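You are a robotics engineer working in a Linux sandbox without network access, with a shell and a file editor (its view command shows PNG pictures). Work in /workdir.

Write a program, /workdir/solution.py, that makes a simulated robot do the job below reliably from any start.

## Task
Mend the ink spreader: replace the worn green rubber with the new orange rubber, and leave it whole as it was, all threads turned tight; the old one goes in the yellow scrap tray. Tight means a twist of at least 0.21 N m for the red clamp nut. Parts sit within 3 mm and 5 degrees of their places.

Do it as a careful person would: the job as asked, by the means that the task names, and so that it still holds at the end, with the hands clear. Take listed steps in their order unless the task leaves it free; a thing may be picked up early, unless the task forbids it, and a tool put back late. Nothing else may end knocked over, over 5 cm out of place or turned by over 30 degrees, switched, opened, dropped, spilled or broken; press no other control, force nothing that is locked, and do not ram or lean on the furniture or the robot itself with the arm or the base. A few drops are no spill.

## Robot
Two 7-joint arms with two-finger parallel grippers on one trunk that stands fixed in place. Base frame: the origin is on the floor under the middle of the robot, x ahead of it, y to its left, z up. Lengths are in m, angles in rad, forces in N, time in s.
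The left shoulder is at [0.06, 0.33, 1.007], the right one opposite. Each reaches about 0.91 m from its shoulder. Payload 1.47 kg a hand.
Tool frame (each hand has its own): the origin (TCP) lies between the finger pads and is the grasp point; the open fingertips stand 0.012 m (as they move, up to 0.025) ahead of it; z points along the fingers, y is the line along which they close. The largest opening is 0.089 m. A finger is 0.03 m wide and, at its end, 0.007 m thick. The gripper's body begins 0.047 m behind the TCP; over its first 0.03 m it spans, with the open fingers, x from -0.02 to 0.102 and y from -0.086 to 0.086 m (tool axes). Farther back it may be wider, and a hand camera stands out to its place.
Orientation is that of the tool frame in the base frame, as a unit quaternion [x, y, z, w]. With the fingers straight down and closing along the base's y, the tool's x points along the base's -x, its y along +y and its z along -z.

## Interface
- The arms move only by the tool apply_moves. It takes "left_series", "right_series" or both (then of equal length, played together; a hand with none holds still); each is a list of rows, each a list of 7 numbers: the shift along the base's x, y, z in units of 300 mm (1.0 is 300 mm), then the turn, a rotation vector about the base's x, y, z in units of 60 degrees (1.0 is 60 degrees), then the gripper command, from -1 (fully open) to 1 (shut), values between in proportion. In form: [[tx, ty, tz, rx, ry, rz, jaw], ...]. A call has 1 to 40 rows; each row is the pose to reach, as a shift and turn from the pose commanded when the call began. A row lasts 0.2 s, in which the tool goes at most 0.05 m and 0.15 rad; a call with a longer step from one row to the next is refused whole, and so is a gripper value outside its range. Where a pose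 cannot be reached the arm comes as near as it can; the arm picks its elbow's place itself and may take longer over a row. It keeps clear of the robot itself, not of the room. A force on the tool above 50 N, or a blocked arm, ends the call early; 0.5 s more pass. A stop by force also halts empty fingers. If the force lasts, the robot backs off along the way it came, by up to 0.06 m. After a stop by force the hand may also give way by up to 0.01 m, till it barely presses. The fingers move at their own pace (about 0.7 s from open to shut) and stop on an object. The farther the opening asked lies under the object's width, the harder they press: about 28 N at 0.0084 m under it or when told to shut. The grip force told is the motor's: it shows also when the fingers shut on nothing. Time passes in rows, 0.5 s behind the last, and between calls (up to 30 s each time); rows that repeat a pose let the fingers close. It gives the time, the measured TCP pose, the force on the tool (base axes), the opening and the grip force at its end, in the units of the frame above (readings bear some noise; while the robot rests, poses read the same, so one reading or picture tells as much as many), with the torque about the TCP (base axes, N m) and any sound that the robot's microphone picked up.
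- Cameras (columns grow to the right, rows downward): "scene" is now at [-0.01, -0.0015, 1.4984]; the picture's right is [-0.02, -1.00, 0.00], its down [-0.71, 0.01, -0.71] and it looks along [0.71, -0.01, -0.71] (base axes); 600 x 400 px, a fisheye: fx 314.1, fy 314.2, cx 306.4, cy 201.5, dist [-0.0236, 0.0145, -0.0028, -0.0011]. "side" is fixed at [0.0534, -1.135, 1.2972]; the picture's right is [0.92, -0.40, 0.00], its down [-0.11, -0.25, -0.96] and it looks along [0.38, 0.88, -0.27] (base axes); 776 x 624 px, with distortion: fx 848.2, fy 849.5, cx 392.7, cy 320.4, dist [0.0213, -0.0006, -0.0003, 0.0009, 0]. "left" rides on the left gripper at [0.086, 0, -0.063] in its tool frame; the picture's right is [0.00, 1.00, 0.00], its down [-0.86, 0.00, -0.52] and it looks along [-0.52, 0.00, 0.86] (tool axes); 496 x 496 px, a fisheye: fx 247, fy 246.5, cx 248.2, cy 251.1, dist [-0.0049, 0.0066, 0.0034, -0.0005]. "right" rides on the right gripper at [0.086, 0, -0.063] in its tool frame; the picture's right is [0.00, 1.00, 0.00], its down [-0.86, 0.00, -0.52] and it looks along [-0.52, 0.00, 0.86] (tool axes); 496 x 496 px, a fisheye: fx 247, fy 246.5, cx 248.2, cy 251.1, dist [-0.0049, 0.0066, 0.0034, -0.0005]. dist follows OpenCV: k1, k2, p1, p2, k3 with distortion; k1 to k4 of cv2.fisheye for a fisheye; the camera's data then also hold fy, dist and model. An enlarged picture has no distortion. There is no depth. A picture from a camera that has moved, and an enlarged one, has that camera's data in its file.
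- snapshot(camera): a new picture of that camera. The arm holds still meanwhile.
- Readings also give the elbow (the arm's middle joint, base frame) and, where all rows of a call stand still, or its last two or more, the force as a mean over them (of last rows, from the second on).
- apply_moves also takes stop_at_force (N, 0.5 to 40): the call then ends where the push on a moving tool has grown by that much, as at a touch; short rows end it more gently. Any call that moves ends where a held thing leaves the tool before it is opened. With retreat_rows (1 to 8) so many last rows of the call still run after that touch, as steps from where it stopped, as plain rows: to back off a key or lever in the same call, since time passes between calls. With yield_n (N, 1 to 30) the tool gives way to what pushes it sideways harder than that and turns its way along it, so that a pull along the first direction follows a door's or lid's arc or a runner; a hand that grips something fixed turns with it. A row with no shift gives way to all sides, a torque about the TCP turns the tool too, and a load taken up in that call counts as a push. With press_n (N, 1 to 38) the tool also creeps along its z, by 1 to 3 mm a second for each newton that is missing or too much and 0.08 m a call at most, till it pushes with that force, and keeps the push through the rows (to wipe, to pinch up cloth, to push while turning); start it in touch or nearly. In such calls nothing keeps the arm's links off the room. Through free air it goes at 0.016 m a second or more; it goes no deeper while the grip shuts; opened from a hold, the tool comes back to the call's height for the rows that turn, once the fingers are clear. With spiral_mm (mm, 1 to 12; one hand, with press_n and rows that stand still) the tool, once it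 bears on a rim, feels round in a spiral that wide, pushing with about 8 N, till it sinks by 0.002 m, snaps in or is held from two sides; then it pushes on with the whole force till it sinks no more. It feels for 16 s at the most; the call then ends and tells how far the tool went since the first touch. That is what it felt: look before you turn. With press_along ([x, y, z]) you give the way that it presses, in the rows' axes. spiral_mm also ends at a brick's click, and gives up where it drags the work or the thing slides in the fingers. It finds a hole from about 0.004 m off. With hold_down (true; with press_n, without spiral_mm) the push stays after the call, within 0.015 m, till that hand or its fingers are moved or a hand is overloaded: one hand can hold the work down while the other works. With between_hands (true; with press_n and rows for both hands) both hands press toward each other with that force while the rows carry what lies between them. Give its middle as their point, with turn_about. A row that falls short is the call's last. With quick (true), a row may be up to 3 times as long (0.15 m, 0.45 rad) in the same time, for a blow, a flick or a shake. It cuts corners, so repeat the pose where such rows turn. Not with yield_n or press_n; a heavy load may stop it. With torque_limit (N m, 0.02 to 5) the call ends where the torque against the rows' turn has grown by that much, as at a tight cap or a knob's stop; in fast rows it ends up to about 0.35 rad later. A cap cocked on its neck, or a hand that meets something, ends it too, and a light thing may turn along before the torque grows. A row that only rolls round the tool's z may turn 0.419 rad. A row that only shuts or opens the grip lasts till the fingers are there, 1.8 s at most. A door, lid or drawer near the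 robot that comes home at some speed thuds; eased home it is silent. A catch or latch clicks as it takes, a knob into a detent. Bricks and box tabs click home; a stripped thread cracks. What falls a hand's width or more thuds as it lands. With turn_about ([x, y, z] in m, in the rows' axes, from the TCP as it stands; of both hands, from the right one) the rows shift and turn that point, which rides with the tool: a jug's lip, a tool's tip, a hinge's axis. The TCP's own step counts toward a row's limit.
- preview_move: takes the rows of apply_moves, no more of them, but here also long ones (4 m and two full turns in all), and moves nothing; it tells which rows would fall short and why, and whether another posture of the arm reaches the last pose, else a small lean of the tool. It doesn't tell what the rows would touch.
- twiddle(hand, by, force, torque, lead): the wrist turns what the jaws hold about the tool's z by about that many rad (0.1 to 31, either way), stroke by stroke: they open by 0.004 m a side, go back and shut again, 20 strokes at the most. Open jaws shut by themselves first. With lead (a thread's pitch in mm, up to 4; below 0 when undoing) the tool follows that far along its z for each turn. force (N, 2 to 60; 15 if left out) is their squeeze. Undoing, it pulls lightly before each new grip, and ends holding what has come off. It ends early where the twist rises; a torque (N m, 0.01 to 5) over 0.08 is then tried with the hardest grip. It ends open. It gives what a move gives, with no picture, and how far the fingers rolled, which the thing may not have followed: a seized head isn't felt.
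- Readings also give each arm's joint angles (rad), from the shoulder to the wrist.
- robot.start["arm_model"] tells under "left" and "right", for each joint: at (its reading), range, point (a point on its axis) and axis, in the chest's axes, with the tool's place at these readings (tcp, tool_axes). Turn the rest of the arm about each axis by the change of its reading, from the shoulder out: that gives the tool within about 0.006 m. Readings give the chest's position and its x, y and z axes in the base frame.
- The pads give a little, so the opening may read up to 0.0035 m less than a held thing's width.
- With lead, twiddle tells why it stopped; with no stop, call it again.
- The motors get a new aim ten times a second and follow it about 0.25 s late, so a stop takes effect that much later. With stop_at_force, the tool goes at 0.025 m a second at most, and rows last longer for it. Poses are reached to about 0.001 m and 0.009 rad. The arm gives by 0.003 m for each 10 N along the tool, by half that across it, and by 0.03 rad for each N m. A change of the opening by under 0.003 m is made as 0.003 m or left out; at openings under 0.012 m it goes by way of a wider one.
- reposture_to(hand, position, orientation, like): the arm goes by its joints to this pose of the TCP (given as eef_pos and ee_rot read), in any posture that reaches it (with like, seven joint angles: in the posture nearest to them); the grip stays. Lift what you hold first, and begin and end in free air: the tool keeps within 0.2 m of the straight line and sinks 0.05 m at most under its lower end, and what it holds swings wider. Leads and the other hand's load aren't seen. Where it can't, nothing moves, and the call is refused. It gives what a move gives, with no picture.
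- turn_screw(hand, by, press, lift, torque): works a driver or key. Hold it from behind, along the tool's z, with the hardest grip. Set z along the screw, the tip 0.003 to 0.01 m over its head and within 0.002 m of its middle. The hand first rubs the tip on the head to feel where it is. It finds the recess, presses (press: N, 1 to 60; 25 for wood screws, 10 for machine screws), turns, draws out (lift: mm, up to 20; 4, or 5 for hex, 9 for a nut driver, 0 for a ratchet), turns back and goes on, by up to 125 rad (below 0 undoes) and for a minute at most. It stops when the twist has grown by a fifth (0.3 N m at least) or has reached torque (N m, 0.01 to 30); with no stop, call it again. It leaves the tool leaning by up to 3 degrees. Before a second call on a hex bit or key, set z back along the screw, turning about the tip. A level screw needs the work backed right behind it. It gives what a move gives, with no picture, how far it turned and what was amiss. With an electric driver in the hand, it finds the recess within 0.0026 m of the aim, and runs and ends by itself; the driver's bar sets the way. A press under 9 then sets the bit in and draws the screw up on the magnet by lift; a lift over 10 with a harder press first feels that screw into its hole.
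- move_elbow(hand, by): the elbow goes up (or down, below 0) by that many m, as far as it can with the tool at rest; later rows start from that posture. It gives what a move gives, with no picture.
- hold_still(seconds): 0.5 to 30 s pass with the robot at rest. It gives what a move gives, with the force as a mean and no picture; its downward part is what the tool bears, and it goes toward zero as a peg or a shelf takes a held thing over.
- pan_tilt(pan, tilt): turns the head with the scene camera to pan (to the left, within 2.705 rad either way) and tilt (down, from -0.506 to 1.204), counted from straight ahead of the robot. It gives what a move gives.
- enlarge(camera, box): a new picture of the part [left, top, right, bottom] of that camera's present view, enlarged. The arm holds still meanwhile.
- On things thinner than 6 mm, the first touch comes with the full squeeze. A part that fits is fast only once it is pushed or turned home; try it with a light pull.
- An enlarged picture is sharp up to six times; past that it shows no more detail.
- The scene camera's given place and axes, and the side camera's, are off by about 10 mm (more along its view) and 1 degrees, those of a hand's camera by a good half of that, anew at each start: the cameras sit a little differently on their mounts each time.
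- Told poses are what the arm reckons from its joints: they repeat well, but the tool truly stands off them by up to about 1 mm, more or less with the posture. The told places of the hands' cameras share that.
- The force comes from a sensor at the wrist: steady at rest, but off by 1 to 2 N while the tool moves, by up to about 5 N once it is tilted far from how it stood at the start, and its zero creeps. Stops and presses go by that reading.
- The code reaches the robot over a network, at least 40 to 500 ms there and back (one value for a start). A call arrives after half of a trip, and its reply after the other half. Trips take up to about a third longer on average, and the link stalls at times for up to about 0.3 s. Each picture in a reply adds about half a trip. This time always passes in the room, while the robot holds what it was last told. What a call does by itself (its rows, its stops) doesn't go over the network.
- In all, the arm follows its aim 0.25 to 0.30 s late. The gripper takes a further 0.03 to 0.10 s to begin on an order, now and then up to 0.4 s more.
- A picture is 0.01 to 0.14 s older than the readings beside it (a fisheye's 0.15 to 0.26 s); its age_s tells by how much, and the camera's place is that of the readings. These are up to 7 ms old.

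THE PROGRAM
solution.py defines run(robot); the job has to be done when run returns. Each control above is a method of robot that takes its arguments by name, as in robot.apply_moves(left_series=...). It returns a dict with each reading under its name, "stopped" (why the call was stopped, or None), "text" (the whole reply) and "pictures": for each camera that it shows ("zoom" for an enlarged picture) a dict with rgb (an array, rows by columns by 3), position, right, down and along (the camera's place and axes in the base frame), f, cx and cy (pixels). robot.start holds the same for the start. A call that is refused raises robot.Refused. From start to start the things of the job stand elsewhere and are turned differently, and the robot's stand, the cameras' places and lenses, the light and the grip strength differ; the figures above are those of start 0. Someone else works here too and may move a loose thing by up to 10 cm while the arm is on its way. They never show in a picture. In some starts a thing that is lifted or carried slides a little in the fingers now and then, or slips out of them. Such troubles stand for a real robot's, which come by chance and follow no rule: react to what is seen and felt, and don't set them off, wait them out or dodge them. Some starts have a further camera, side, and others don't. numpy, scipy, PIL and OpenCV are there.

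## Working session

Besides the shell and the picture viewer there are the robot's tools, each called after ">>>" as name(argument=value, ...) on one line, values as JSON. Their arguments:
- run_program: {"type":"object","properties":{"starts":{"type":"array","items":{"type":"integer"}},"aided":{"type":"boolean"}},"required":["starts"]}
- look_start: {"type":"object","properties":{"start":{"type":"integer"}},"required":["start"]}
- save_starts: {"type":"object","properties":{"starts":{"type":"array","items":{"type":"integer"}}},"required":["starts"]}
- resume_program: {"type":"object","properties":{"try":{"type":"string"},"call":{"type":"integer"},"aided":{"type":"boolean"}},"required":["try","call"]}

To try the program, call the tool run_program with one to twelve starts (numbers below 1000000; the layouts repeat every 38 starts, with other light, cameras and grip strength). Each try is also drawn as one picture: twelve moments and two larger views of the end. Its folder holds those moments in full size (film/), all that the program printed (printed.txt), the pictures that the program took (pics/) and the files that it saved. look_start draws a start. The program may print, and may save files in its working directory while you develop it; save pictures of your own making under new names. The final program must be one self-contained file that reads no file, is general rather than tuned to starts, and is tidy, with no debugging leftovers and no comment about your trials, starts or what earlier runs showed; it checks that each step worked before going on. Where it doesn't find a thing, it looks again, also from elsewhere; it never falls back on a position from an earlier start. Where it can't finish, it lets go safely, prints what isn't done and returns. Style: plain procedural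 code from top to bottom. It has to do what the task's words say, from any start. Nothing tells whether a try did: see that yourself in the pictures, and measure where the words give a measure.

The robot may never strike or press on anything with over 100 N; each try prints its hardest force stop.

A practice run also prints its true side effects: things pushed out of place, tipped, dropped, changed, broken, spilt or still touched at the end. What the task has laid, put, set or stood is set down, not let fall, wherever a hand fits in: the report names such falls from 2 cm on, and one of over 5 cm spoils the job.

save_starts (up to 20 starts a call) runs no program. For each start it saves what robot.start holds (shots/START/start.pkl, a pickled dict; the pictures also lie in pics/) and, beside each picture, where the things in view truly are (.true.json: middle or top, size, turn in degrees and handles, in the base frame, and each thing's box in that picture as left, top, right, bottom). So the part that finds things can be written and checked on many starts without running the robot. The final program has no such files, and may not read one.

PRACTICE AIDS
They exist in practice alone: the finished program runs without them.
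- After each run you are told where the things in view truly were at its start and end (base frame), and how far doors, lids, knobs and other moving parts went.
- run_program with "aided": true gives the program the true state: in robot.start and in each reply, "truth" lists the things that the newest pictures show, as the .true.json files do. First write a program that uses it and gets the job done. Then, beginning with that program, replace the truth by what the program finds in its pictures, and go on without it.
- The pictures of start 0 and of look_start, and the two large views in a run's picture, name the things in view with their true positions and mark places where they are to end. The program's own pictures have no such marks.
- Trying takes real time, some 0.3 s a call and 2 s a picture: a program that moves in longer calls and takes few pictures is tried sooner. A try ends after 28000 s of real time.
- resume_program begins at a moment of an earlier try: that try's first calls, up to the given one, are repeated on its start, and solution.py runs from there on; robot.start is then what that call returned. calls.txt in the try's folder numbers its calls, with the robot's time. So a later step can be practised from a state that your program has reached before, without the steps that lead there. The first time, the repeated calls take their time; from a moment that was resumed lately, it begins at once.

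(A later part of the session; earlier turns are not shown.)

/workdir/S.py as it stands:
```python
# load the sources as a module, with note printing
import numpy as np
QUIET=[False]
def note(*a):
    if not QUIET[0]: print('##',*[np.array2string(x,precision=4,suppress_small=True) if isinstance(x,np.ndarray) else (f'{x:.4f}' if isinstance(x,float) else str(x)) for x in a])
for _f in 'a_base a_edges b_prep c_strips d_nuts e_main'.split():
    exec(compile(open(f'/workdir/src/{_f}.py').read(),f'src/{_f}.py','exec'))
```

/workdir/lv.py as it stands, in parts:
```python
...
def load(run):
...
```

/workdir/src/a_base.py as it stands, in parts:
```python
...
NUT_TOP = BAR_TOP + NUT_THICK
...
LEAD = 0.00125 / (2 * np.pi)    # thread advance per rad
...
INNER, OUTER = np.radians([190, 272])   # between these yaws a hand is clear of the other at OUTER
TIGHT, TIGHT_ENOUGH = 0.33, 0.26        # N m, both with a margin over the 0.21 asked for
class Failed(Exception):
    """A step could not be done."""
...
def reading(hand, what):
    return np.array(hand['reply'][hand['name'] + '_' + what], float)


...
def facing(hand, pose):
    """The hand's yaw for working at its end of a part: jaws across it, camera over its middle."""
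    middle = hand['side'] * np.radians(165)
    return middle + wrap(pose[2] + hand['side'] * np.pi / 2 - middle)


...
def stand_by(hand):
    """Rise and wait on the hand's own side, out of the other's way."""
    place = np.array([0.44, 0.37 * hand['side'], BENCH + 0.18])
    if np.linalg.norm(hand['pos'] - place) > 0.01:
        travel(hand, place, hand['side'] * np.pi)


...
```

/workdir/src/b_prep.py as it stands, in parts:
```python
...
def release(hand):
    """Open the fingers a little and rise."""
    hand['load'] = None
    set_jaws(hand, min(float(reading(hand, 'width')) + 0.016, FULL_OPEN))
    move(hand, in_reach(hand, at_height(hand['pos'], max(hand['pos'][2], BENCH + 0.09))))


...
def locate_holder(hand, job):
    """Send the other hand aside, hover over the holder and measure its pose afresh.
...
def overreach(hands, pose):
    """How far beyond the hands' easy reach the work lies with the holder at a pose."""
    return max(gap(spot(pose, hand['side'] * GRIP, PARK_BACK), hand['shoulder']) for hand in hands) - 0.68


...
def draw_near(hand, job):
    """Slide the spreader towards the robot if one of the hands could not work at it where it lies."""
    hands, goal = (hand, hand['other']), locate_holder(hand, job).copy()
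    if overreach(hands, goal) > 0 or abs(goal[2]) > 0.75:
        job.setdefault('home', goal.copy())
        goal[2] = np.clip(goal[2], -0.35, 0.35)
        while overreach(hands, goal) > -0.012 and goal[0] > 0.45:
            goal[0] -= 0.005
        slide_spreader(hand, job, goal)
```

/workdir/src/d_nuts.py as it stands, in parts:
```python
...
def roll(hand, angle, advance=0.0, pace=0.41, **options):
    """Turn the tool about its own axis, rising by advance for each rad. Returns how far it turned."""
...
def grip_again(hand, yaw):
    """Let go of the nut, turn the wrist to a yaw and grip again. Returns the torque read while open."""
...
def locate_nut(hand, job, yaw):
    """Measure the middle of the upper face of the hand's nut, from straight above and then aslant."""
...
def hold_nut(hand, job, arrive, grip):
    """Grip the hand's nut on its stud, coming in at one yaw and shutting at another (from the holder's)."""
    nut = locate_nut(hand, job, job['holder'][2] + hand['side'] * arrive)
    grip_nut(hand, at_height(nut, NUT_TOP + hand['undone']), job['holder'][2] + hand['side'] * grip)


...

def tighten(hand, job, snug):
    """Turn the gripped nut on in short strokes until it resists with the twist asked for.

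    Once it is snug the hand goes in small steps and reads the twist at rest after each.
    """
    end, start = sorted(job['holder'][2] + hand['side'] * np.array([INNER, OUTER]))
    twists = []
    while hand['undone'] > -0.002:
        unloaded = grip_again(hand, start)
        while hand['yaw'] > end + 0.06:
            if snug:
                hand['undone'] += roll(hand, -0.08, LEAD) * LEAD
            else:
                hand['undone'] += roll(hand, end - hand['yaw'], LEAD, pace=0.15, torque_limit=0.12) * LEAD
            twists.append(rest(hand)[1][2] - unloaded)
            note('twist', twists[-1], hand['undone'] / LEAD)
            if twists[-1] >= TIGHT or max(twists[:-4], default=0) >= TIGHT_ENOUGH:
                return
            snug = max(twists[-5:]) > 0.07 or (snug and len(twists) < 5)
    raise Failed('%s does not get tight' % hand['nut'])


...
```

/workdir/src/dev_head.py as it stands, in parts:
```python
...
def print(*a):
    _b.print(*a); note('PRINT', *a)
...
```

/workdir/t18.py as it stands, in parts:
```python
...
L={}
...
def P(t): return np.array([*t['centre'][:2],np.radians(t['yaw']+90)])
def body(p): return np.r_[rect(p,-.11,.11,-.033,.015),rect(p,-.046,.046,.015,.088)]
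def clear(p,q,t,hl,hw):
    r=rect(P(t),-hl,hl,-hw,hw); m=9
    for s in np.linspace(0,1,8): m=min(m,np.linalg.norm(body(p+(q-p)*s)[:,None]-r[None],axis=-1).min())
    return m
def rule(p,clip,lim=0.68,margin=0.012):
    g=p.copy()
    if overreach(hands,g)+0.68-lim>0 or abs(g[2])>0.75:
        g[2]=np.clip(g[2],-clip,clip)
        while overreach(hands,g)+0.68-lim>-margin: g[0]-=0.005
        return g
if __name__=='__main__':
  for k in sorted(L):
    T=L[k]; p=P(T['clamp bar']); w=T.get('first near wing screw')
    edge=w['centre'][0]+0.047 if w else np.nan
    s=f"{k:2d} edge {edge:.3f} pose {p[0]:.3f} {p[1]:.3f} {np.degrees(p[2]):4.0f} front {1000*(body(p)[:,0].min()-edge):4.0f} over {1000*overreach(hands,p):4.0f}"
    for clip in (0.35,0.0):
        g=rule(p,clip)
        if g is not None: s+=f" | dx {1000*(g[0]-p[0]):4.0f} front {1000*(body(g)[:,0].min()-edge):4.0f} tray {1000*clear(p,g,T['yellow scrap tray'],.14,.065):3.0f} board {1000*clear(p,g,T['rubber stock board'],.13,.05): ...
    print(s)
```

```bash
cd /workdir; for r in 011_start5 012_start5; do echo == $r; grep -n '## T\|truth' runs/$r/log.txt | cut -c1-200 | head -70; done; grep -c . runs/013_start5/log.txt; grep '## T' runs/013_start5/log.txt | head -60
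```

```text
== 011_start5
6:## T -0.0400
12:      truth: holder [0.553, -0.065, 0.868] -102/0; new [0.509, -0.055, 0.862] -102/0; bar [0.517, -0.057, 0.871] -102/0; nut [0.532, 0.013, 0.882] -29/0; nut [0.556, -0.154, 0.856] -122/0; old [0.5
15:## T 0 -0.0300 [-0.3 -0.8  0.2] 0.0303
18:## T 1 0.0100 [-0.3 -0.4  0.1] 0.0303
21:## T 2 -0.0200 [-0.3 -0.1  0. ] 0.0303
24:## T 3 -0.0200 [ 0.1 -0.3  0. ] 0.0303
27:## T 4 -0.0200 [-0.1 -0.6  0.2] 0.0303
30:## T 5 -0.0100 [-0.1 -0.3  0.2] 0.0303
33:## T 6 -0.0200 [ 0.  -0.4 -0.1] 0.0303
36:## T 7 -0.0400 [ 0.1 -0.4  0.1] 0.03
39:## T 8 -0.0300 [ 0.  -0.4  0.1] 0.03
42:## T 9 0.0000 [-0.1 -0.5  0.1] 0.03
45:## T 10 0.0000 [ 0.3 -0.2  0.3] 0.03
48:## T 11 0.0000 [ 0.3 -0.4  0.1] 0.03
51:## T 12 -0.0300 [ 0.1 -0.4  0.1] 0.03
54:## T 13 -0.0200 [ 0.2 -0.2  0.2] 0.03
57:## T 14 -0.0300 [-0.2 -0.2  0. ] 0.03
60:## T 15 -0.0100 [-0.3 -0.2  0.1] 0.03
63:## T 16 -0.0200 [ 0.  -0.2 -0.3] 0.03
66:## T 17 -0.0300 [ 0.3 -0.2  0.2] 0.03
69:## T 18 -0.0100 [-0.2 -0.3 -0.1] 0.03
72:## T 19 0.0300 [ 0.  -0.3  0.5] 0.03
75:## T 20 0.0500 [0.1 0.  0.3] 0.03
78:## T 21 -0.0200 [-0.3 -0.2  0.2] 0.03
81:## T 22 0.0600 [ 0.3 -0.2  0.1] 0.03
84:## T 23 0.1200 [ 1.5  0.5 -0.2] 0.03
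86:      truth: holder [0.52, -0.066, 0.869] -126/0; new [0.484, -0.038, 0.863] -126/0; bar [0.49, -0.044, 0.871] -126/0; nut [0.533, 0.014, 0.882] 55/0
89:## T 24 0.2200 [2.3 0.5 0.3] 0.03
91:      truth: new [0.484, -0.039, 0.863] -127/0; bar [0.49, -0.044, 0.872] -126/0; nut [0.533, 0.013, 0.882] 43/0
94:## T 25 0.3500 [ 2.7 -0.1 -0.1] 0.03
96:      truth: holder [0.52, -0.066, 0.869] -127/0; nut [0.533, 0.013, 0.882] 33/0
100:## T open 0.0000
102:      truth: holder [0.52, -0.066, 0.868] -126/0; new [0.484, -0.039, 0.862] -126/0; nut [0.533, 0.014, 0.881] 33/0
== 012_start5
4:      truth: holder [0.554, -0.065, 0.868] -103/0; new [0.552, 0.229, 0.87] -90/0; bar [0.519, -0.057, 0.871] -103/0; nut [0.536, 0.013, 0.881] -103/0; nut [0.502, -0.127, 0.881] -103/0; old [0.51, 
17:      truth: nut [0.535, 0.013, 0.881] -103/0
49:## T undo 0 -0.0400
52:## T undo 1 -0.0400
55:## T undo 2 -0.0400
58:## T undo 3 -0.0300
61:## T undo 4 -0.0400
64:## T undo 5 -0.0300
67:## T undo 6 -0.0300
70:## T undo 7 -0.0100
77:## T -0.0300
79:      truth: nut [0.502, -0.127, 0.881] -101/0
86:## T 0 0.0800 [ 0.  -0.2  0. ] 0.0307
89:## T 1 0.0900 [-1.  -0.6  1. ] 0.0296
92:## T 2 0.1500 [-1.5  0.5  0. ] 0.0296
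94:      truth: holder [0.554, -0.065, 0.868] -104/0; bar [0.519, -0.057, 0.871] -104/0; nut [0.502, -0.127, 0.881] -117/0; old [0.51, -0.055, 0.862] -104/0
97:## T 3 0.2400 [-1.2 -0.2  0.5] 0.0296
100:## T 4 0.1200 [-1.8 -0.2  0. ] 0.0296
103:## T 5 0.4500 [-2.8  0.2  0.1] 0.0296
105:      truth: holder [0.555, -0.065, 0.868] -104/0; nut [0.502, -0.127, 0.881] -141/0; old [0.51, -0.054, 0.862] -104/0
108:## T 6 0.5300 [-3.2  0.2 -0.1] 0.03
111:## T 7 0.4100 [-4.6 -1.6  1.1] 0.0307
114:## T 8 0.4100 [-4.3 -1.1  1. ] 0.0314
116:      truth: bar [0.519, -0.056, 0.871] -104/0; nut [0.536, 0.014, 0.881] -103/0; nut [0.502, -0.126, 0.881] -151/0
119:## T 9 0.3200 [-3.6 -0.8  1. ] 0.0318
122:## T 10 0.1300 [-1.2 -1.2 -0.2] 0.0311
125:## T 11 0.1100 [-1.6  0.8  0.8] 0.0296
127:      truth: holder [0.554, -0.066, 0.869] -104/0; nut [0.502, -0.127, 0.881] -151/0
134:## T 0 -0.1600 [ 0.5 -0.6  0. ] 0.0303
137:## T 1 0.3400 [-3.5 -0.9  0. ] 0.0296
140:## T 2 0.4100 [-3.9 -1.6 -0.1] 0.0307
142:      truth: holder [0.553, -0.065, 0.868] -105/0; bar [0.518, -0.055, 0.871] -105/0; nut [0.537, 0.014, 0.881] -103/0; nut [0.499, -0.125, 0.881] -155/0; old [0.509, -0.053, 0.862] -105/0
145:## T 3 0.3500 [-2.9 -2.5 -0.2] 0.0314
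148:## T 4 0.2400 [-3.3 -4.6 -0.1] 0.0318
151:## T 5 0.2000 [-1.8 -3.  -0.2] 0.0314
153:      truth: holder [0.554, -0.063, 0.868] -105/0; bar [0.518, -0.054, 0.871] -105/0; nut [0.537, 0.016, 0.881] -103/0; nut [0.5, -0.123, 0.881] -156/0; old [0.51, -0.052, 0.862] -105/0
156:## T 6 -0.1800 [-0.5 -3.  -0.1] 0.03
159:## T 7 0.4600 [-5.1 -1.9 -0.1] 0.03
162:## T 8 0.3800 [-4.6 -2.  -0.1] 0.0311
164:      truth: holder [0.554, -0.064, 0.868] -105/0; bar [0.519, -0.055, 0.871] -105/0; nut [0.537, 0.015, 0.881] -103/0; nut [0.501, -0.124, 0.881] -157/0
167:## T 9 0.2600 [-3.8 -1.2 -0.1] 0.0318
170:## T 10 0.2400 [-2.1  0.4 -0.1] 0.0314
173:## T 11 -0.1100 [ 0.5  0.2 -0.1] 0.0307
175:      truth: holder [0.554, -0.066, 0.868] -103/0; nut [0.502, -0.127, 0.881] -156/0
182:## T 0 -0.1300 [-2.6 -1.6  4.9] 0.0311
185:## T 1 -0.3300 [-0.7 -3.5  0.7] 0.03
188:## T 2 0.2700 [-5.2 -2.6  3.5] 0.03
190:      truth: nut [0.499, -0.125, 0.881] -159/0
193:## T 3 0.3500 [-5.9 -4.1  3.8] 0.0311
196:## T 4 0.2900 [-5.  -4.6  0.8] 0.0318
199:## T 5 0.1600 [-4.7 -4.1  1.6] 0.0318
201:      truth: holder [0.553, -0.063, 0.868] -106/0; bar [0.518, -0.053, 0.871] -106/0; nut [0.538, 0.016, 0.881] -103/0; nut [0.499, -0.123, 0.881] -160/0; old [0.51, -0.051, 0.862] -106/0
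204:## T 6 0.0100 [-3.2 -3.3  0.1] 0.0307
207:## T 7 0.3400 [-3.4 -1.7 -0.2] 0.0296
210:## T 8 0.3500 [-4.9 -1.7 -0.1] 0.0307
212:      truth: holder [0.554, -0.064, 0.869] -105/0; nut [0.538, 0.015, 0.881] -103/0; nut [0.5, -0.124, 0.881] -160/0
215:## T 9 0.2500 [-4.  -1.  -0.1] 0.0314
218:## T 10 0.2400 [-2.6  0.5 -0.1] 0.0318
221:## T 11 0.1000 [-1.8  0.6  0. ] 0.0311
223:      truth: holder [0.554, -0.066, 0.868] -104/0; nut [0.502, -0.127, 0.881] -159/0
415
## TRIAL 1.5000 0 0 [ 0.1   0.04 -0.2   0.02 -0.2  -0.02] [ 0.5184 -0.0569 -0.2172]
## TRIAL -1.5000 0 0 [ 0.    0.01  0.1   0.    0.4  -0.02] [ 0.5184 -0.0566 -0.218 ]
## TRIAL 2.2000 0 0 [ 0.4   0.04  0.1  -0.04 -0.1  -0.06] [ 0.5181 -0.0577 -0.2115]
## TRIAL -2.2000 0 0 [3.8  0.08 7.2  0.14] [ 0.5179 -0.0567 -0.2161]
## TRIAL 3 0 0 [ 3.8   0.    6.6  -0.05] [ 0.518  -0.0567 -0.2152]
## TRIAL 0 1.5000 1.5000 [ 3.8  -0.17  3.2  -0.45  3.3  -0.43] [ 0.5182 -0.0569 -0.2166]
## TRIAL 0 -1.5000 -1.5000 [ 3.   -0.01 -0.3   0.01 -0.2   0.03] [ 0.5183 -0.0568 -0.2218]
## TRIAL 0 2.2000 2.2000 [3.4  0.11 5.8  0.13] [ 0.5175 -0.0568 -0.2123]
## TRIAL 0 -2.2000 -2.2000 [ 4.3  -0.01] [ 0.5175 -0.0566 -0.2083]
## TRIAL 0 0 2.2000 [ 0.5   0.03  2.4  -0.31  3.5  -0.41] [ 0.5177 -0.0568 -0.2096]
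## TRIAL 0 0 -2.2000 [ 0.4   0.02  1.9  -0.14  3.7  -0.39] [ 0.5171 -0.0568 -0.2113]
## TRIAL 0 0 3.2000 [-0.1  -0.02  2.3  -0.35  3.5  -0.46] [ 0.5165 -0.0567 -0.2019]
## TRIAL 0 0 -4.5000 [ 0.3   0.02  0.4  -0.07  3.8  -0.41] [ 0.5167 -0.0564 -0.1997]
## TRIAL 0 3.2000 0 [4.   0.06 7.   0.08] [ 0.5163 -0.0568 -0.1935]
```

View /workdir/runs/018_start54/film.png

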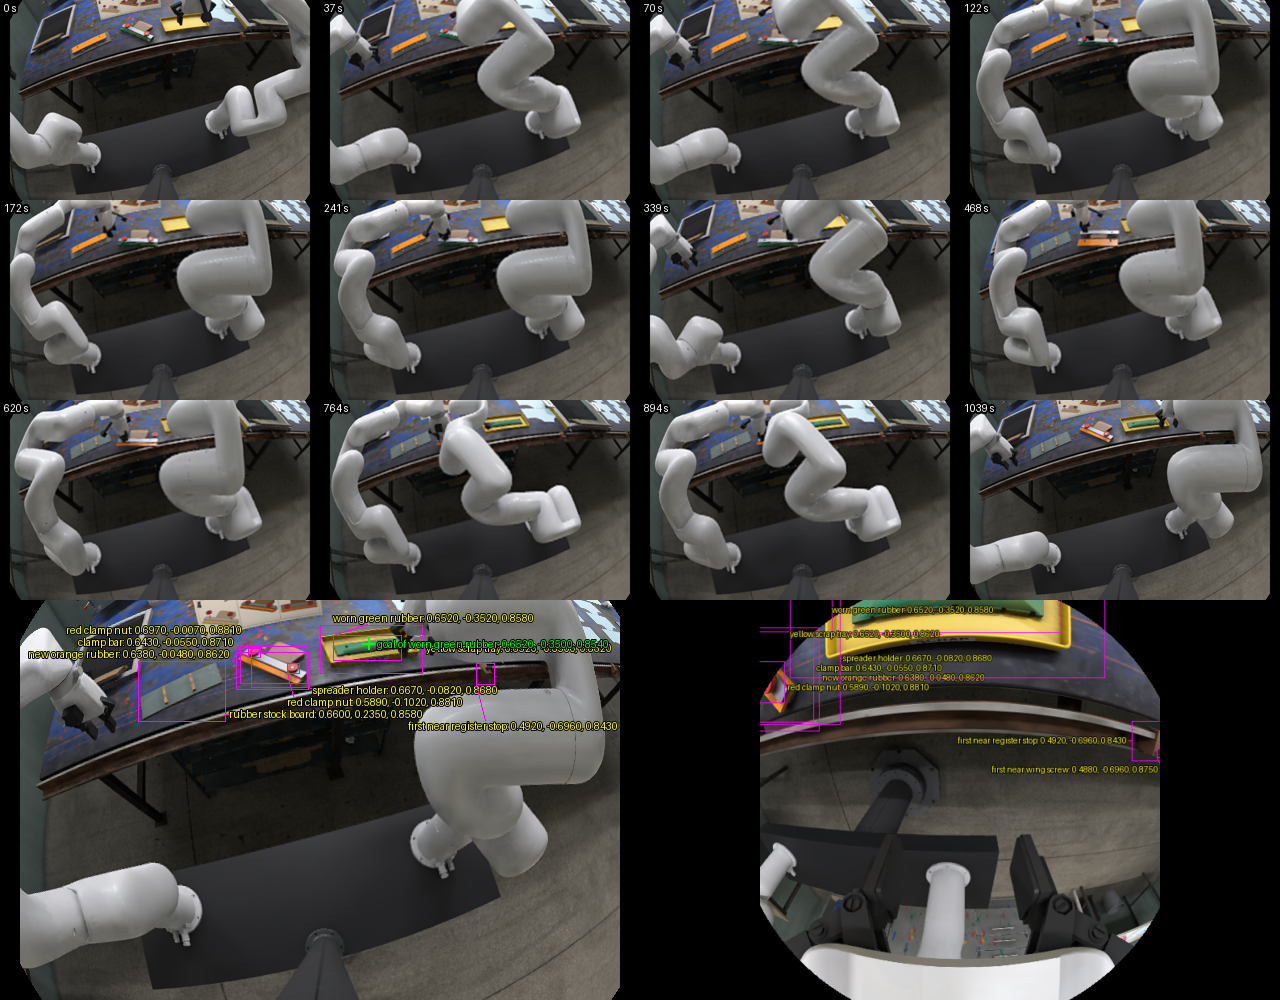

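```bash
cd /workdir; for r in runs/01[48]*; do echo $r $(grep -o ' g=[0-9.]*' $r/log.txt | cut -d= -f2 | awk '$1>15{s+=$1;n++}END{print s/n}'); done; grep truth runs/018_start38/log.txt | tail -1; ls shots/5/pics; python3 - <<'E'
import json
for c in ('scene','left','right'):
    t=json.load(open(f'/workdir/shots/54/pics/000_{c}.true.json'))
    print(c,[ (x['name'],x['centre'],x['yaw']) for x in t['things']])
E
```

```text
runs/014_start38 27.2133
runs/014_start54
runs/014_start62 27.5323
runs/014_start72 27.5211
runs/018_start38 27.7593
runs/018_start54 27.7368
runs/018_start62 27.7444
runs/018_start72 27.6735
      truth: holder [0.617, -0.007, 0.868] -75/0; new [0.573, -0.019, 0.862] -75/0; bar [0.581, -0.017, 0.871] -75/0; nut [0.563, 0.053, 0.881] 158/0; nut [0.601, -0.086, 0.881] -61/0
000_left.json
000_left.png
000_left.true.json
000_right.json
000_right.png
000_right.true.json
000_scene.json
000_scene.png
000_scene.true.json
000_side.json
000_side.png
000_side.true.jsonawk: cmd. line:1: (FILENAME=- FNR=6) fatal: division by zero attempted
Traceback (most recent call last):
  File "<stdin>", line 4, in <module>
KeyError: 'centre'
```

```bash
cd /workdir; python3 - <<'E'
import re
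s=open('t18.py').read()
s=s[:s.index("if __name__")]+'''
if __name__=='__main__':
  for k in sorted(L):
    T=L[k]; p=P(T['clamp bar']); tr=T.get('yellow scrap tray'); bd=T.get('rubber stock board') or T['new orange rubber']
    if tr is None: tr=dict(centre=T['scrap'].get('centre') or T['scrap'].get('top'),yaw=-90)
    edge=tr['centre'][0]-0.117
    s=f"{k:2d} tray {tr['centre'][0]:.3f} {tr['centre'][1]:.3f} {tr['yaw']:4.0f} bd {bd['centre'][0]:.3f} {bd['centre'][1]:.3f} {bd['yaw']:4.0f} pose {p[0]:.3f} {p[1]:6.3f} {np.degrees(p[2]):4.0f} front {1000*(body(p)[:,0].min()-edge):4.0f} over {1000*overreach(hands,p):4.0f}"
    for clip in (0.35,0.0):
        g=rule(p,clip)
        if g is not None: s+=f" | x {g[0]:.3f} dx {1000*(g[0]-p[0]):4.0f} front {1000*(body(g)[:,0].min()-edge):4.0f} tr {1000*clear(p,g,tr,.14,.065):3.0f} bd {1000*clear(p,g,bd,.13,.05):3.0f}"
    print(s)
'''
open('t18.py','w').write(s)
E
python3 t18.py
```

```text
 0 tray 0.552 -0.300  -90 bd 0.542 0.289  -84 pose 0.589 -0.022   17 front   90 over  -20
 1 tray 0.602 -0.250  -90 bd 0.612 0.339 -103 pose 0.626  0.047  -31 front   56 over   21 | x 0.601 dx  -25 front   47 tr  49 bd  41 | x 0.591 dx  -35 front   73 tr  46 bd  40
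 2 tray 0.602 -0.200  -90 bd 0.594 0.377 -108 pose 0.576  0.078   -7 front   45 over  -22
 3 tray 0.602 -0.250  -90 bd 0.603 0.332  -85 pose 0.658  0.058  -31 front   88 over   47 | x 0.603 dx  -55 front   49 tr  60 bd  29 | x 0.583 dx  -75 front   65 tr  57 bd  28
 4 tray 0.547 -0.393  -94 bd 0.562 0.191  -94 pose 0.552 -0.102  -10 front   70 over   -3
 5 tray 0.557 -0.347  -85 bd 0.552 0.229  -90 pose 0.519 -0.057  -13 front   22 over  -51
 6 tray 0.570 -0.300 -107 bd 0.542 0.271  -88 pose 0.533 -0.007    3 front   41 over  -85
 7 tray 0.540 -0.395  -92 bd 0.565 0.192  -78 pose 0.600 -0.116   28 front   96 over  -15
 8 tray 0.662 -0.392  -90 bd 0.667 0.182  -81 pose 0.663 -0.087   -5 front   76 over   77 | x 0.558 dx -105 front  -29 tr  54 bd  20 | x 0.568 dx  -95 front  -10 tr  54 bd  20
 9 tray 0.602 -0.300  -90 bd 0.591 0.280  -86 pose 0.589 -0.031    9 front   54 over  -34
10 tray 0.663 -0.247  -96 bd 0.673 0.334 -103 pose 0.627  0.031    8 front   33 over   24 | x 0.582 dx  -45 front  -12 tr  19 bd  68 | x 0.597 dx  -30 front   18 tr  19 bd  68
11 tray 0.591 -0.345  -89 bd 0.608 0.238  -89 pose 0.632 -0.075    4 front  117 over   30 | x 0.582 dx  -50 front   67 tr  18 bd  72 | x 0.572 dx  -60 front   65 tr  18 bd  72
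12 tray 0.602 -0.300  -90 bd 0.584 0.286  -95 pose 0.583 -0.006  -18 front   33 over  -13
13 tray 0.544 -0.245  -97 bd 0.543 0.325  -92 pose 0.477  0.055    0 front   17 over -107
14 tray 0.572 -0.394  -94 bd 0.547 0.172  -87 pose 0.507 -0.098    1 front   17 over  -60
15 tray 0.518 -0.293  -84 bd 0.495 0.271  -89 pose 0.512  0.005  -14 front   52 over  -87
16 tray 0.652 -0.350  -90 bd 0.660 0.235  -80 pose 0.645 -0.057  -50 front    5 over  100 | x 0.550 dx  -95 front  -54 tr  56 bd  46 | x 0.585 dx  -60 front   17 tr  42 bd  43
17 tray 0.652 -0.250  -90 bd 0.634 0.325  -99 pose 0.603  0.029   -7 front   22 over  -21
18 tray 0.481 -0.280  -89 bd 0.510 0.287 -103 pose 0.490  0.002    8 front   78 over -111
19 tray 0.609 -0.237  -91 bd 0.622 0.340  -82 pose 0.579  0.035   18 front   22 over   -3
20 tray 0.603 -0.190  -84 bd 0.589 0.374 -100 pose 0.617  0.090   10 front   79 over   46 | x 0.547 dx  -70 front    9 tr  25 bd  36 | x 0.567 dx  -50 front   48 tr  25 bd  36
21 tray 0.660 -0.341  -90 bd 0.662 0.230  -95 pose 0.673 -0.072   32 front   44 over   57 | x 0.608 dx  -65 front   -4 tr  14 bd  70 | x 0.578 dx  -95 front    2 tr  14 bd  65
22 tray 0.552 -0.350  -90 bd 0.546 0.242  -96 pose 0.485 -0.081   -2 front   13 over  -83
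23 tray 0.656 -0.241  -86 bd 0.662 0.323  -99 pose 0.669  0.057  -23 front   57 over   49 | x 0.604 dx  -65 front   -4 tr  52 bd  17 | x 0.584 dx  -85 front   12 tr  49 bd  17
24 tray 0.631 -0.186  -88 bd 0.643 0.372  -93 pose 0.690  0.095   -7 front  130 over   86 | x 0.575 dx -115 front   15 tr  28 bd  32 | x 0.560 dx -130 front   13 tr  28 bd  32
25 tray 0.567 -0.198  -86 bd 0.533 0.378 -105 pose 0.501  0.075   -3 front   12 over  -81
26 tray 0.603 -0.343  -84 bd 0.593 0.231  -97 pose 0.588 -0.051  -17 front   38 over   11 | x 0.558 dx  -30 front    8 tr  45 bd  36 | x 0.588 dx    0 front   69 tr  41 bd  36
27 tray 0.667 -0.285  -90 bd 0.655 0.272  -94 pose 0.634  0.003    2 front   47 over   10 | x 0.609 dx  -25 front   22 tr  37 bd  29 | x 0.609 dx  -25 front   26 tr  37 bd  29
28 tray 0.599 -0.301  -87 bd 0.616 0.274  -99 pose 0.604 -0.010   16 front   60 over   -3
29 tray 0.487 -0.240  -98 bd 0.517 0.331  -90 pose 0.423  0.057    4 front   12 over -144
30 tray 0.570 -0.295  -90 bd 0.537 0.284  -85 pose 0.495 -0.019    8 front   -6 over -117
31 tray 0.539 -0.295  -94 bd 0.533 0.279  -87 pose 0.558 -0.015   23 front   63 over  -38
32 tray 0.652 -0.350  -90 bd 0.669 0.218  -88 pose 0.592 -0.079   -2 front   20 over    6 | x 0.567 dx  -25 front   -5 tr  21 bd  57 | x 0.572 dx  -20 front    4 tr  21 bd  57
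33 tray 0.558 -0.195  -88 bd 0.547 0.376  -86 pose 0.491  0.099   -5 front    8 over  -78
34 tray 0.503 -0.288  -94 bd 0.504 0.280  -84 pose 0.524 -0.022   40 front   42 over  -53
35 tray 0.568 -0.350  -77 bd 0.572 0.233  -86 pose 0.605 -0.041  -20 front   85 over   25 | x 0.560 dx  -45 front   40 tr  52 bd  29 | x 0.595 dx  -10 front  111 tr  47 bd  31
36 tray 0.552 -0.300  -90 bd 0.554 0.281  -94 pose 0.556 -0.030   19 front   54 over  -51
37 tray 0.570 -0.286  -89 bd 0.535 0.290  -97 pose 0.540  0.010  -29 front    5 over  -45
```

```bash
cd /workdir; python3 - <<'E'
p='src/d_nuts.py'; s=open(p).read()
i=s.index("def tighten(hand, job, snug):")
s=s[:i]+'''def tighten(hand, job):
    """Turn the gripped nut on until it resists with the twist asked for.

    Near its seat the hand goes in small steps, and the twist is the mean reading of the last three.
    """
    end, start = sorted(job['holder'][2] + hand['side'] * np.array([INNER, OUTER]))
    twists = []
    while hand['undone'] > -0.002:
        unloaded, readings = grip_again(hand, start), [0.0, 0.0]
        while hand['yaw'] > end + 0.05:
            angle = min(max(hand['undone'] / LEAD - 0.6, 0.1), hand['yaw'] - end)
            hand['undone'] += roll(hand, -angle, LEAD, pace=0.15) * LEAD
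            readings.append(reading(hand, 'torque')[2] - unloaded)
            twists.append(np.mean(readings[-3:]))
            note('twist', readings[-1], hand['undone'] / LEAD)
            if twists[-1] >= TIGHT or max(twists[:-8], default=0) >= TIGHT_ENOUGH:
                print('%s resists with %.2f N m.' % (hand['nut'].capitalize(), max(twists)))
                return
    raise Failed('%s does not get tight' % hand['nut'])


def tighten_nuts(left, job):
    """Tighten each nut while the other hand holds the spreader by the other, then try the first again."""
    right = left['other']
    locate_holder(right, job)
    hold_nut(right, job, OUTER, OUTER)
    hold_nut(left, job, INNER, OUTER)
    for hand in (left, right, left):
        tighten(hand, job)
        grip_again(hand, job['holder'][2] + hand['side'] * OUTER)
    release(left)
    stand_by(left)
    release(right)
    for hand in (right, left):
        holder = locate_holder(hand, job)
        hand['undone'] = max(locate_nut(hand, job, facing(hand, holder))[2] - NUT_TOP, 0.0)
        if hand['undone'] > 0.003:
            raise Failed('%s is not down on the bar' % hand['nut'])
'''
open(p,'w').write(s)
p='src/b_prep.py'; s=open(p).read()
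s=s.replace("hand['shoulder']) for hand in hands) - 0.68","hand['shoulder']) for hand in hands) - 0.684")
s=s.replace("""        goal[2] = np.clip(goal[2], -0.35, 0.35)
        while overreach(hands, goal) > -0.012 and goal[0] > 0.45:
            goal[0] -= 0.005
""","""        goal[2] = 0.0
        while overreach(hands, goal) > -0.004 and goal[0] > 0.45:
            goal[0] -= 0.002
""")
open(p,'w').write(s)
E
grep -h '^## nut \[' runs/018*/log.txt | tr -d '[]' | awk '{print $5}' | sort -n | tr '\n' ' '; ./build.py dev; python3 - <<'E'
import sys; sys.path.insert(0,'/workdir')
import S; from S import *
import t18; from t18 import L,P,hands,body,clear
for k in sorted(L):
    T=L[k]; p=P(T['clamp bar']); g=p.copy()
    if overreach(hands,g)>0 or abs(g[2])>0.75:
        g[2]=0
        while overreach(hands,g)>-0.004: g[0]-=0.002
        print(k,p.round(3),g.round(3))
E
```

```text
-1.1501 -0.9247 -0.843 -0.7245 -0.5666 -0.3365 -0.2608 -0.1797 -0.1214 -0.0865 -0.0719 -0.0451 -0.0252 0.0683 0.2195 0.2198 0.2648 0.3608 0.3697 0.5456 0.637 0.7546 0.8457 1.0338 1.1978 1.2384 1.2503 2.1217 unused: []
1380 solution.py
1 [ 0.626  0.047 -0.541] [0.604 0.047 0.   ]
3 [ 0.658  0.058 -0.541] [0.6   0.058 0.   ]
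8 [ 0.663 -0.087 -0.087] [ 0.583 -0.087  0.   ]
10 [0.627 0.031 0.14 ] [0.613 0.031 0.   ]
11 [ 0.632 -0.075  0.07 ] [ 0.59  -0.075  0.   ]
16 [ 0.645 -0.057 -0.873] [ 0.599 -0.057  0.   ]
20 [0.617 0.09  0.175] [0.581 0.09  0.   ]
21 [ 0.673 -0.072  0.559] [ 0.591 -0.072  0.   ]
23 [ 0.669  0.057 -0.401] [0.599 0.057 0.   ]
24 [ 0.69   0.095 -0.122] [0.578 0.095 0.   ]
26 [ 0.588 -0.051 -0.297] [ 0.588 -0.051  0.   ]
27 [0.634 0.003 0.035] [0.626 0.003 0.   ]
32 [ 0.592 -0.079 -0.035] [ 0.588 -0.079  0.   ]
35 [ 0.605 -0.041 -0.349] [ 0.605 -0.041  0.   ]
```

>>> run_program(starts=[768,776,781,794], aided=true)

```text
start 768: the program ran to its end; ended at 999 s after 582 calls; force stops 0; side effects: none; picture: runs/019_start768/film.png
truly, at the start (base frame, m): spreader holder middle [0.699, -0.09, 0.868], turned -95.0 degrees; new orange rubber middle [0.667, 0.182, 0.87], turned -81.0 degrees; clamp bar middle [0.663, -0.087, 0.871], turned -95.0 degrees; red clamp nut middle [0.669, -0.015, 0.881], turned -95.0 degrees; red clamp nut middle [0.656, -0.158, 0.881], turned -95.0 degrees; worn green rubber middle [0.654, -0.086, 0.862], turned -95.0 degrees; scrap top [0.662, -0.392, 0.854], turned -93.0 degrees; yellow scrap tray middle [0.662, -0.392, 0.862], turned -93.0 degrees; rubber stock board middle [0.667, 0.182, 0.858], turned -81.0 degrees
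truly, at the end (base frame, m): spreader holder middle [0.699, -0.09, 0.868], turned -96.0 degrees; new orange rubber middle [0.654, -0.085, 0.862], turned -95.0 degrees; clamp bar middle [0.662, -0.086, 0.871], turned -95.0 degrees; red clamp nut middle [0.67, -0.014, 0.881], turned 132.0 degrees; red clamp nut middle [0.656, -0.158, 0.881], turned -161.0 degrees; worn green rubber middle [0.663, -0.394, 0.858], turned -93.0 degrees; scrap top [0.662, -0.391, 0.854], turned -93.0 degrees; yellow scrap tray middle [0.662, -0.391, 0.862], turned -93.0 degrees; rubber stock board middle [0.667, 0.182, 0.858], turned -81.0 degrees; first near wing screw middle [0.488, -0.746, 0.875], turned to 0.0 degrees (shut 0.0, open 180.0); first near register stop middle [0.492, -0.746, 0.843], slid to 0.0 (shut -0.04, open 0.04)
truly, parts that move: first near wing screw turns from 0 (shut) to 180 (open) degrees: 0 at the start, 0 to 0 on the way, 0 at the end; first near register stop slides from -40 (shut) to 40 (open) mm: 0 at the start, 0 to 0 on the way, 0 at the end
Trouble: the clamp bar does not lie in its place.
The left nut resists with 0.36 N m.
The right nut resists with 0.36 N m.
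The left nut resists with 0.33 N m.
The spreader is mended.

start 776: the program ran to its end; ended at 841 s after 544 calls; force stops 0; side effects: none; picture: runs/019_start776/film.png
truly, at the start (base frame, m): spreader holder middle [0.669, -0.085, 0.868], turned -140.0 degrees; new orange rubber middle [0.66, 0.235, 0.87], turned -80.0 degrees; clamp bar middle [0.645, -0.057, 0.871], turned -140.0 degrees; red clamp nut middle [0.7, -0.01, 0.881], turned -140.0 degrees; red clamp nut middle [0.59, -0.104, 0.881], turned -140.0 degrees; worn green rubber middle [0.639, -0.05, 0.862], turned -140.0 degrees; scrap top [0.652, -0.35, 0.854], turned -90.0 degrees; rubber stock board middle [0.66, 0.235, 0.858], turned -80.0 degrees
truly, at the end (base frame, m): spreader holder middle [0.67, -0.082, 0.868], turned -140.0 degrees; new orange rubber middle [0.64, -0.048, 0.862], turned -139.0 degrees; clamp bar middle [0.646, -0.054, 0.871], turned -139.0 degrees; red clamp nut middle [0.701, -0.008, 0.881], turned 71.0 degrees; red clamp nut middle [0.591, -0.101, 0.881], turned -178.0 degrees; worn green rubber middle [0.649, -0.351, 0.858], turned -90.0 degrees; scrap top [0.652, -0.35, 0.854], turned -90.0 degrees; yellow scrap tray middle [0.652, -0.35, 0.862], turned -90.0 degrees; rubber stock board middle [0.66, 0.235, 0.858], turned -80.0 degrees; first near wing screw middle [0.488, -0.696, 0.875], turned to 0.0 degrees (shut 0.0, open 180.0); first near register stop middle [0.492, -0.696, 0.843], slid to 0.0 (shut -0.04, open 0.04)
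truly, parts that move: first near wing screw turns from 0 (shut) to 180 (open) degrees: 0 at the start, 0 to 0 on the way, 0 at the end; first near register stop slides from -40 (shut) to 40 (open) mm: 0 at the start, 0 to 0 on the way, 0 at the end
The left nut resists with 0.38 N m.
The right nut resists with 0.37 N m.
The left nut resists with 0.41 N m.
The spreader is mended.

start 781: the program ran to its end; ended at 858 s after 565 calls; force stops 0; side effects: none; picture: runs/019_start781/film.png
truly, at the start (base frame, m): spreader holder middle [0.705, -0.053, 0.868], turned -58.0 degrees; new orange rubber middle [0.662, 0.23, 0.87], turned -95.0 degrees; clamp bar middle [0.673, -0.072, 0.871], turned -58.0 degrees; red clamp nut middle [0.636, -0.011, 0.881], turned -58.0 degrees; red clamp nut middle [0.711, -0.134, 0.881], turned -58.0 degrees; worn green rubber middle [0.666, -0.077, 0.862], turned -58.0 degrees; scrap top [0.66, -0.341, 0.854], turned -90.0 degrees; rubber stock board middle [0.662, 0.23, 0.858], turned -95.0 degrees; yellow scrap tray middle [0.66, -0.341, 0.862], turned -90.0 degrees
truly, at the end (base frame, m): spreader holder middle [0.705, -0.053, 0.868], turned -58.0 degrees; new orange rubber middle [0.667, -0.077, 0.862], turned -58.0 degrees; clamp bar middle [0.674, -0.073, 0.871], turned -58.0 degrees; red clamp nut middle [0.637, -0.011, 0.881], turned 165.0 degrees; red clamp nut middle [0.712, -0.133, 0.881], turned -48.0 degrees; worn green rubber middle [0.658, -0.34, 0.858], turned -90.0 degrees; scrap top [0.66, -0.341, 0.854], turned -90.0 degrees; yellow scrap tray middle [0.66, -0.341, 0.862], turned -90.0 degrees; rubber stock board middle [0.662, 0.23, 0.858], turned -95.0 degrees; first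 near wing screw middle [0.488, -0.696, 0.875], turned to 0.0 degrees (shut 0.0, open 180.0); first near register stop middle [0.492, -0.696, 0.843], slid to 0.0 (shut -0.04, open 0.04)
truly, parts that move: first near wing screw turns from 0 (shut) to 180 (open) degrees: 0 at the start, 0 to 0 on the way, 0 at the end; first near register stop slides from -40 (shut) to 40 (open) mm: 0 at the start, 0 to 0 on the way, 0 at the end
The left nut resists with 0.35 N m.
The right nut resists with 0.35 N m.
The left nut resists with 0.37 N m.
The spreader is mended.

start 794: the program ran to its end; ended at 902 s after 515 calls; force stops 0; side effects: none; picture: runs/019_start794/film.png
truly, at the start (base frame, m): spreader holder middle [0.552, 0.001, 0.868], turned -50.0 degrees; new orange rubber middle [0.504, 0.28, 0.87], turned -84.0 degrees; clamp bar middle [0.524, -0.022, 0.871], turned -50.0 degrees; red clamp nut middle [0.478, 0.033, 0.881], turned -50.0 degrees; red clamp nut middle [0.57, -0.078, 0.881], turned -50.0 degrees; worn green rubber middle [0.517, -0.028, 0.862], turned -50.0 degrees; scrap top [0.503, -0.288, 0.854], turned -94.0 degrees; yellow scrap tray middle [0.503, -0.288, 0.862], turned -94.0 degrees; rubber stock board middle [0.504, 0.28, 0.858], turned -84.0 degrees
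truly, at the end (base frame, m): spreader holder middle [0.553, -0.001, 0.868], turned -51.0 degrees; new orange rubber middle [0.517, -0.028, 0.862], turned -51.0 degrees; clamp bar middle [0.524, -0.023, 0.871], turned -51.0 degrees; red clamp nut middle [0.479, 0.033, 0.881], turned -162.0 degrees; red clamp nut middle [0.569, -0.079, 0.881], turned -27.0 degrees; worn green rubber middle [0.502, -0.289, 0.858], turned -95.0 degrees; scrap top [0.503, -0.288, 0.854], turned -94.0 degrees; yellow scrap tray middle [0.503, -0.288, 0.862], turned -94.0 degrees; rubber stock board middle [0.504, 0.28, 0.858], turned -84.0 degrees; first near wing screw middle [0.338, -0.646, 0.875], turned to 0.0 degrees (shut 0.0, open 180.0); front panel of the first station middle [0.577, -0.632, 0.85], its own corners [[0.538, -0.475, 0.85], [0.534, -0.775, 0.85], [0.64, -0.799, 0.85], [0.652, -0.481, 0.85]], 100% lying open; first near register stop middle [0.342, -0.646, 0.843], slid to 0.0 (shut -0.04, open 0.04); small squeegee middle [0.687, 0.62, 0.884], turned -90.0 degrees; middle panel of the first station middle [0.739, -0.647, 0.85], its own corners [[0.7, -0.492, 0.85], [0.697, -0.79, 0.85], [0.801, -0.81, 0.85], [0.814, -0.5, 0.85]], 100% lying open
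truly, parts that move: first near wing screw turns from 0 (shut) to 180 (open) degrees: 0 at the start, 0 to 0 on the way, 0 at the end; first near register stop slides from -40 (shut) to 40 (open) mm: 0 at the start, 0 to 0 on the way, 0 at the end
The left nut resists with 0.35 N m.
The right nut resists with 0.40 N m.
The left nut resists with 0.45 N m.
The spreader is mended.
```

```bash
cd /workdir; for r in 768 776 781 794; do echo; echo == $r; grep -E '## (twist|PRINT|whole)' runs/019_start$r/log.txt | awk '{printf "%s ", ($2=="twist"? sprintf("%.2f@%.2f",$3,$4) : "\n"$0"\n")}'; grep '## real' runs/019_start$r/log.txt; done; sed -n '/STEP put the clamp bar on/,/STEP put the left/p' runs/019_start768/log.txt | grep '##\|truth' | cut -c1-220
```

```text
== 768

## PRINT Trouble: the clamp bar does not lie in its place.
 0.03@3.77 0.03@2.34 0.04@0.91 0.06@0.60 0.11@0.50 0.08@0.40 0.18@0.30 0.17@0.20 0.32@0.10 0.37@0.00 0.40@-0.10 
## PRINT The left nut resists with 0.36 N m.
 0.02@3.77 0.00@2.34 0.01@0.91 0.03@0.60 0.02@0.50 0.01@0.40 0.03@0.30 0.04@0.20 -0.02@0.10 0.03@0.00 0.01@-0.10 0.09@-0.20 0.12@-0.30 0.16@-0.40 0.18@-0.50 0.24@-0.60 0.14@-0.70 0.01@-0.80 0.25@-0.90 0.39@-1.00 0.45@-1.10 
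## PRINT The right nut resists with 0.36 N m.
 0.08@-0.20 0.17@-0.30 0.39@-0.40 0.43@-0.50 
## PRINT The left nut resists with 0.33 N m.
 
## whole [ 0.6626 -0.0863 -0.1012] [ 0.662  -0.087  -0.1003] 1.0
 
## PRINT The spreader is mended.
 ## real 1886.0537

== 776
0.00@3.77 -0.02@2.34 -0.01@0.91 0.05@0.60 0.06@0.50 0.10@0.40 0.15@0.30 0.10@0.20 0.25@0.10 0.28@0.00 0.24@-0.10 0.42@-0.20 0.49@-0.30 
## PRINT The left nut resists with 0.38 N m.
 -0.01@3.77 0.04@2.34 0.02@0.91 -0.02@0.60 0.03@0.50 0.08@0.40 0.03@0.30 0.13@0.20 0.12@0.10 0.15@0.00 0.34@-0.10 0.41@-0.20 0.35@-0.30 
## PRINT The right nut resists with 0.37 N m.
 0.30@-0.40 0.23@-0.50 0.16@-0.60 0.04@-0.70 0.33@-0.80 0.43@-0.90 0.46@-1.00 
## PRINT The left nut resists with 0.41 N m.
 
## whole [ 0.6464 -0.0549 -0.8608] [ 0.6452 -0.055  -0.8616] 1.0
 
## PRINT The spreader is mended.
 ## real 1702.1618

== 781
0.04@3.77 0.03@2.34 0.04@0.91 0.05@0.60 0.05@0.50 0.06@0.40 0.17@0.30 0.25@0.20 0.31@0.10 0.37@0.00 0.25@-0.10 0.44@-0.20 
## PRINT The left nut resists with 0.35 N m.
 0.00@3.77 -0.02@2.34 0.02@0.91 0.00@0.60 0.03@0.50 0.02@0.40 0.08@0.30 0.11@0.20 0.18@0.10 0.15@0.00 0.29@-0.10 0.41@-0.20 0.36@-0.30 
## PRINT The right nut resists with 0.35 N m.
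 0.20@-0.30 0.10@-0.40 0.26@-0.50 0.42@-0.60 0.42@-0.70 
## PRINT The left nut resists with 0.37 N m.
 
## whole [ 0.6741 -0.0719  0.5555] [ 0.6738 -0.0718  0.5563] 1.0
 
## PRINT The spreader is mended.
 ## real 1733.6018

== 794
0.03@3.77 -0.03@2.34 0.02@0.91 0.02@0.60 0.03@0.50 0.03@0.40 0.04@0.30 0.07@0.20 0.06@0.10 0.10@0.00 0.14@-0.10 0.14@-0.20 0.22@-0.30 0.20@-0.40 0.31@-0.50 0.43@-0.60 0.36@-0.70 0.26@-0.80 
## PRINT The left nut resists with 0.35 N m.
 0.02@3.77 0.03@2.34 0.00@0.91 0.03@0.60 0.02@0.50 0.04@0.40 0.00@0.30 0.08@0.20 0.12@0.10 0.09@-0.00 0.19@-0.10 0.28@-0.20 0.15@-0.30 0.49@-0.40 0.55@-0.50 
## PRINT The right nut resists with 0.40 N m.
 0.47@-0.90 0.40@-1.00 0.47@-1.10 
## PRINT The left nut resists with 0.45 N m.
 
## whole [ 0.5241 -0.0238  0.679 ] [ 0.5242 -0.0231  0.6812] 1.0
 
## PRINT The spreader is mended.
 ## real 1728.3077
## STEP put the clamp bar on 271 479.4000
## holder [ 0.575  -0.0869  0.0698] 0.8781 [ 0.5747 -0.0858  0.0719] [0.9861 0.9306 1.     1.     0.75   0.5   ]
## see the clamp bar 0.8797 [ 0.6349 -0.0814  0.0672  0.8795  0.    ] [1.     1.     1.     1.     0.9167 1.    ]
## grip [-0.5158 -0.1649  3.3767  0.7433  2.0963] [0.7639 0.7778 1.        nan 1.        nan]
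      truth: bar [0.635, -0.082, 0.899] -86/0
## grip [-1.0704  0.0138  2.5622  1.0599  1.2666] [0.7639 0.7361 0.9167    nan 1.        nan]
      truth: bar [0.525, -0.09, 0.899] -86/0
## stud [ 0.3 -0.2  0. ] 0.8356
      truth: bar [0.528, -0.14, 0.899] -86/0
## stud [-0.4 -0.4  0. ] 0.9638
## studs apart 0.1442
      truth: bar [0.575, -0.087, 0.899] -86/0
## grip [-1.8773 -0.1626  0.806   1.2616  3.0898] [0.7639 0.7361 1.        nan 0.9583    nan]
## push 0.3000 0.0000
## push 0.2000 0.0316
## push 0.5000 0.0447
## seat at 0.8932
      truth: holder [0.612, -0.085, 0.868] -87/0; new [0.567, -0.088, 0.862] -86/0; bar [0.575, -0.087, 0.871] -86/0
## laid [ 0.1402 -0.34   -3.0243  0.0106  0.1427] 0.8197 [1.     0.3472 0.9722 1.     0.75   0.7083]
      truth: holder [0.612, -0.085, 0.868] -86/0; new [0.566, -0.088, 0.862] -86/0
## laid [ 0.4723 -0.7297  2.7491 -0.5152  0.0308] 0.8170 [0.9861 0.2361 1.     1.     0.8333 0.7083]
      truth: new [0.567, -0.087, 0.862] -86/0; bar [0.575, -0.086, 0.871] -86/0
## laid [ 0.3521  1.2018  2.4125 -0.3298  0.1966] 0.8116 [1.     0.3194 0.9722 1.     0.5833 0.625 ]
## PRINT Trouble: the clamp bar does not lie in its place.
## laid [ 0.5958  0.7442  5.857  -0.4136 -0.0119] 0.8162 [1.     0.2083 1.     1.     0.7917 0.75  ]
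      truth: holder [0.611, -0.084, 0.868] -86/0; bar [0.574, -0.087, 0.871] -86/0
## laid [-0.6483  0.4612 -0.7336 -0.3079 -1.2215] 0.8171 [1.     0.7639 1.     1.     0.8333 0.7917]
## STEP put the left nut on 343 598.3000
```

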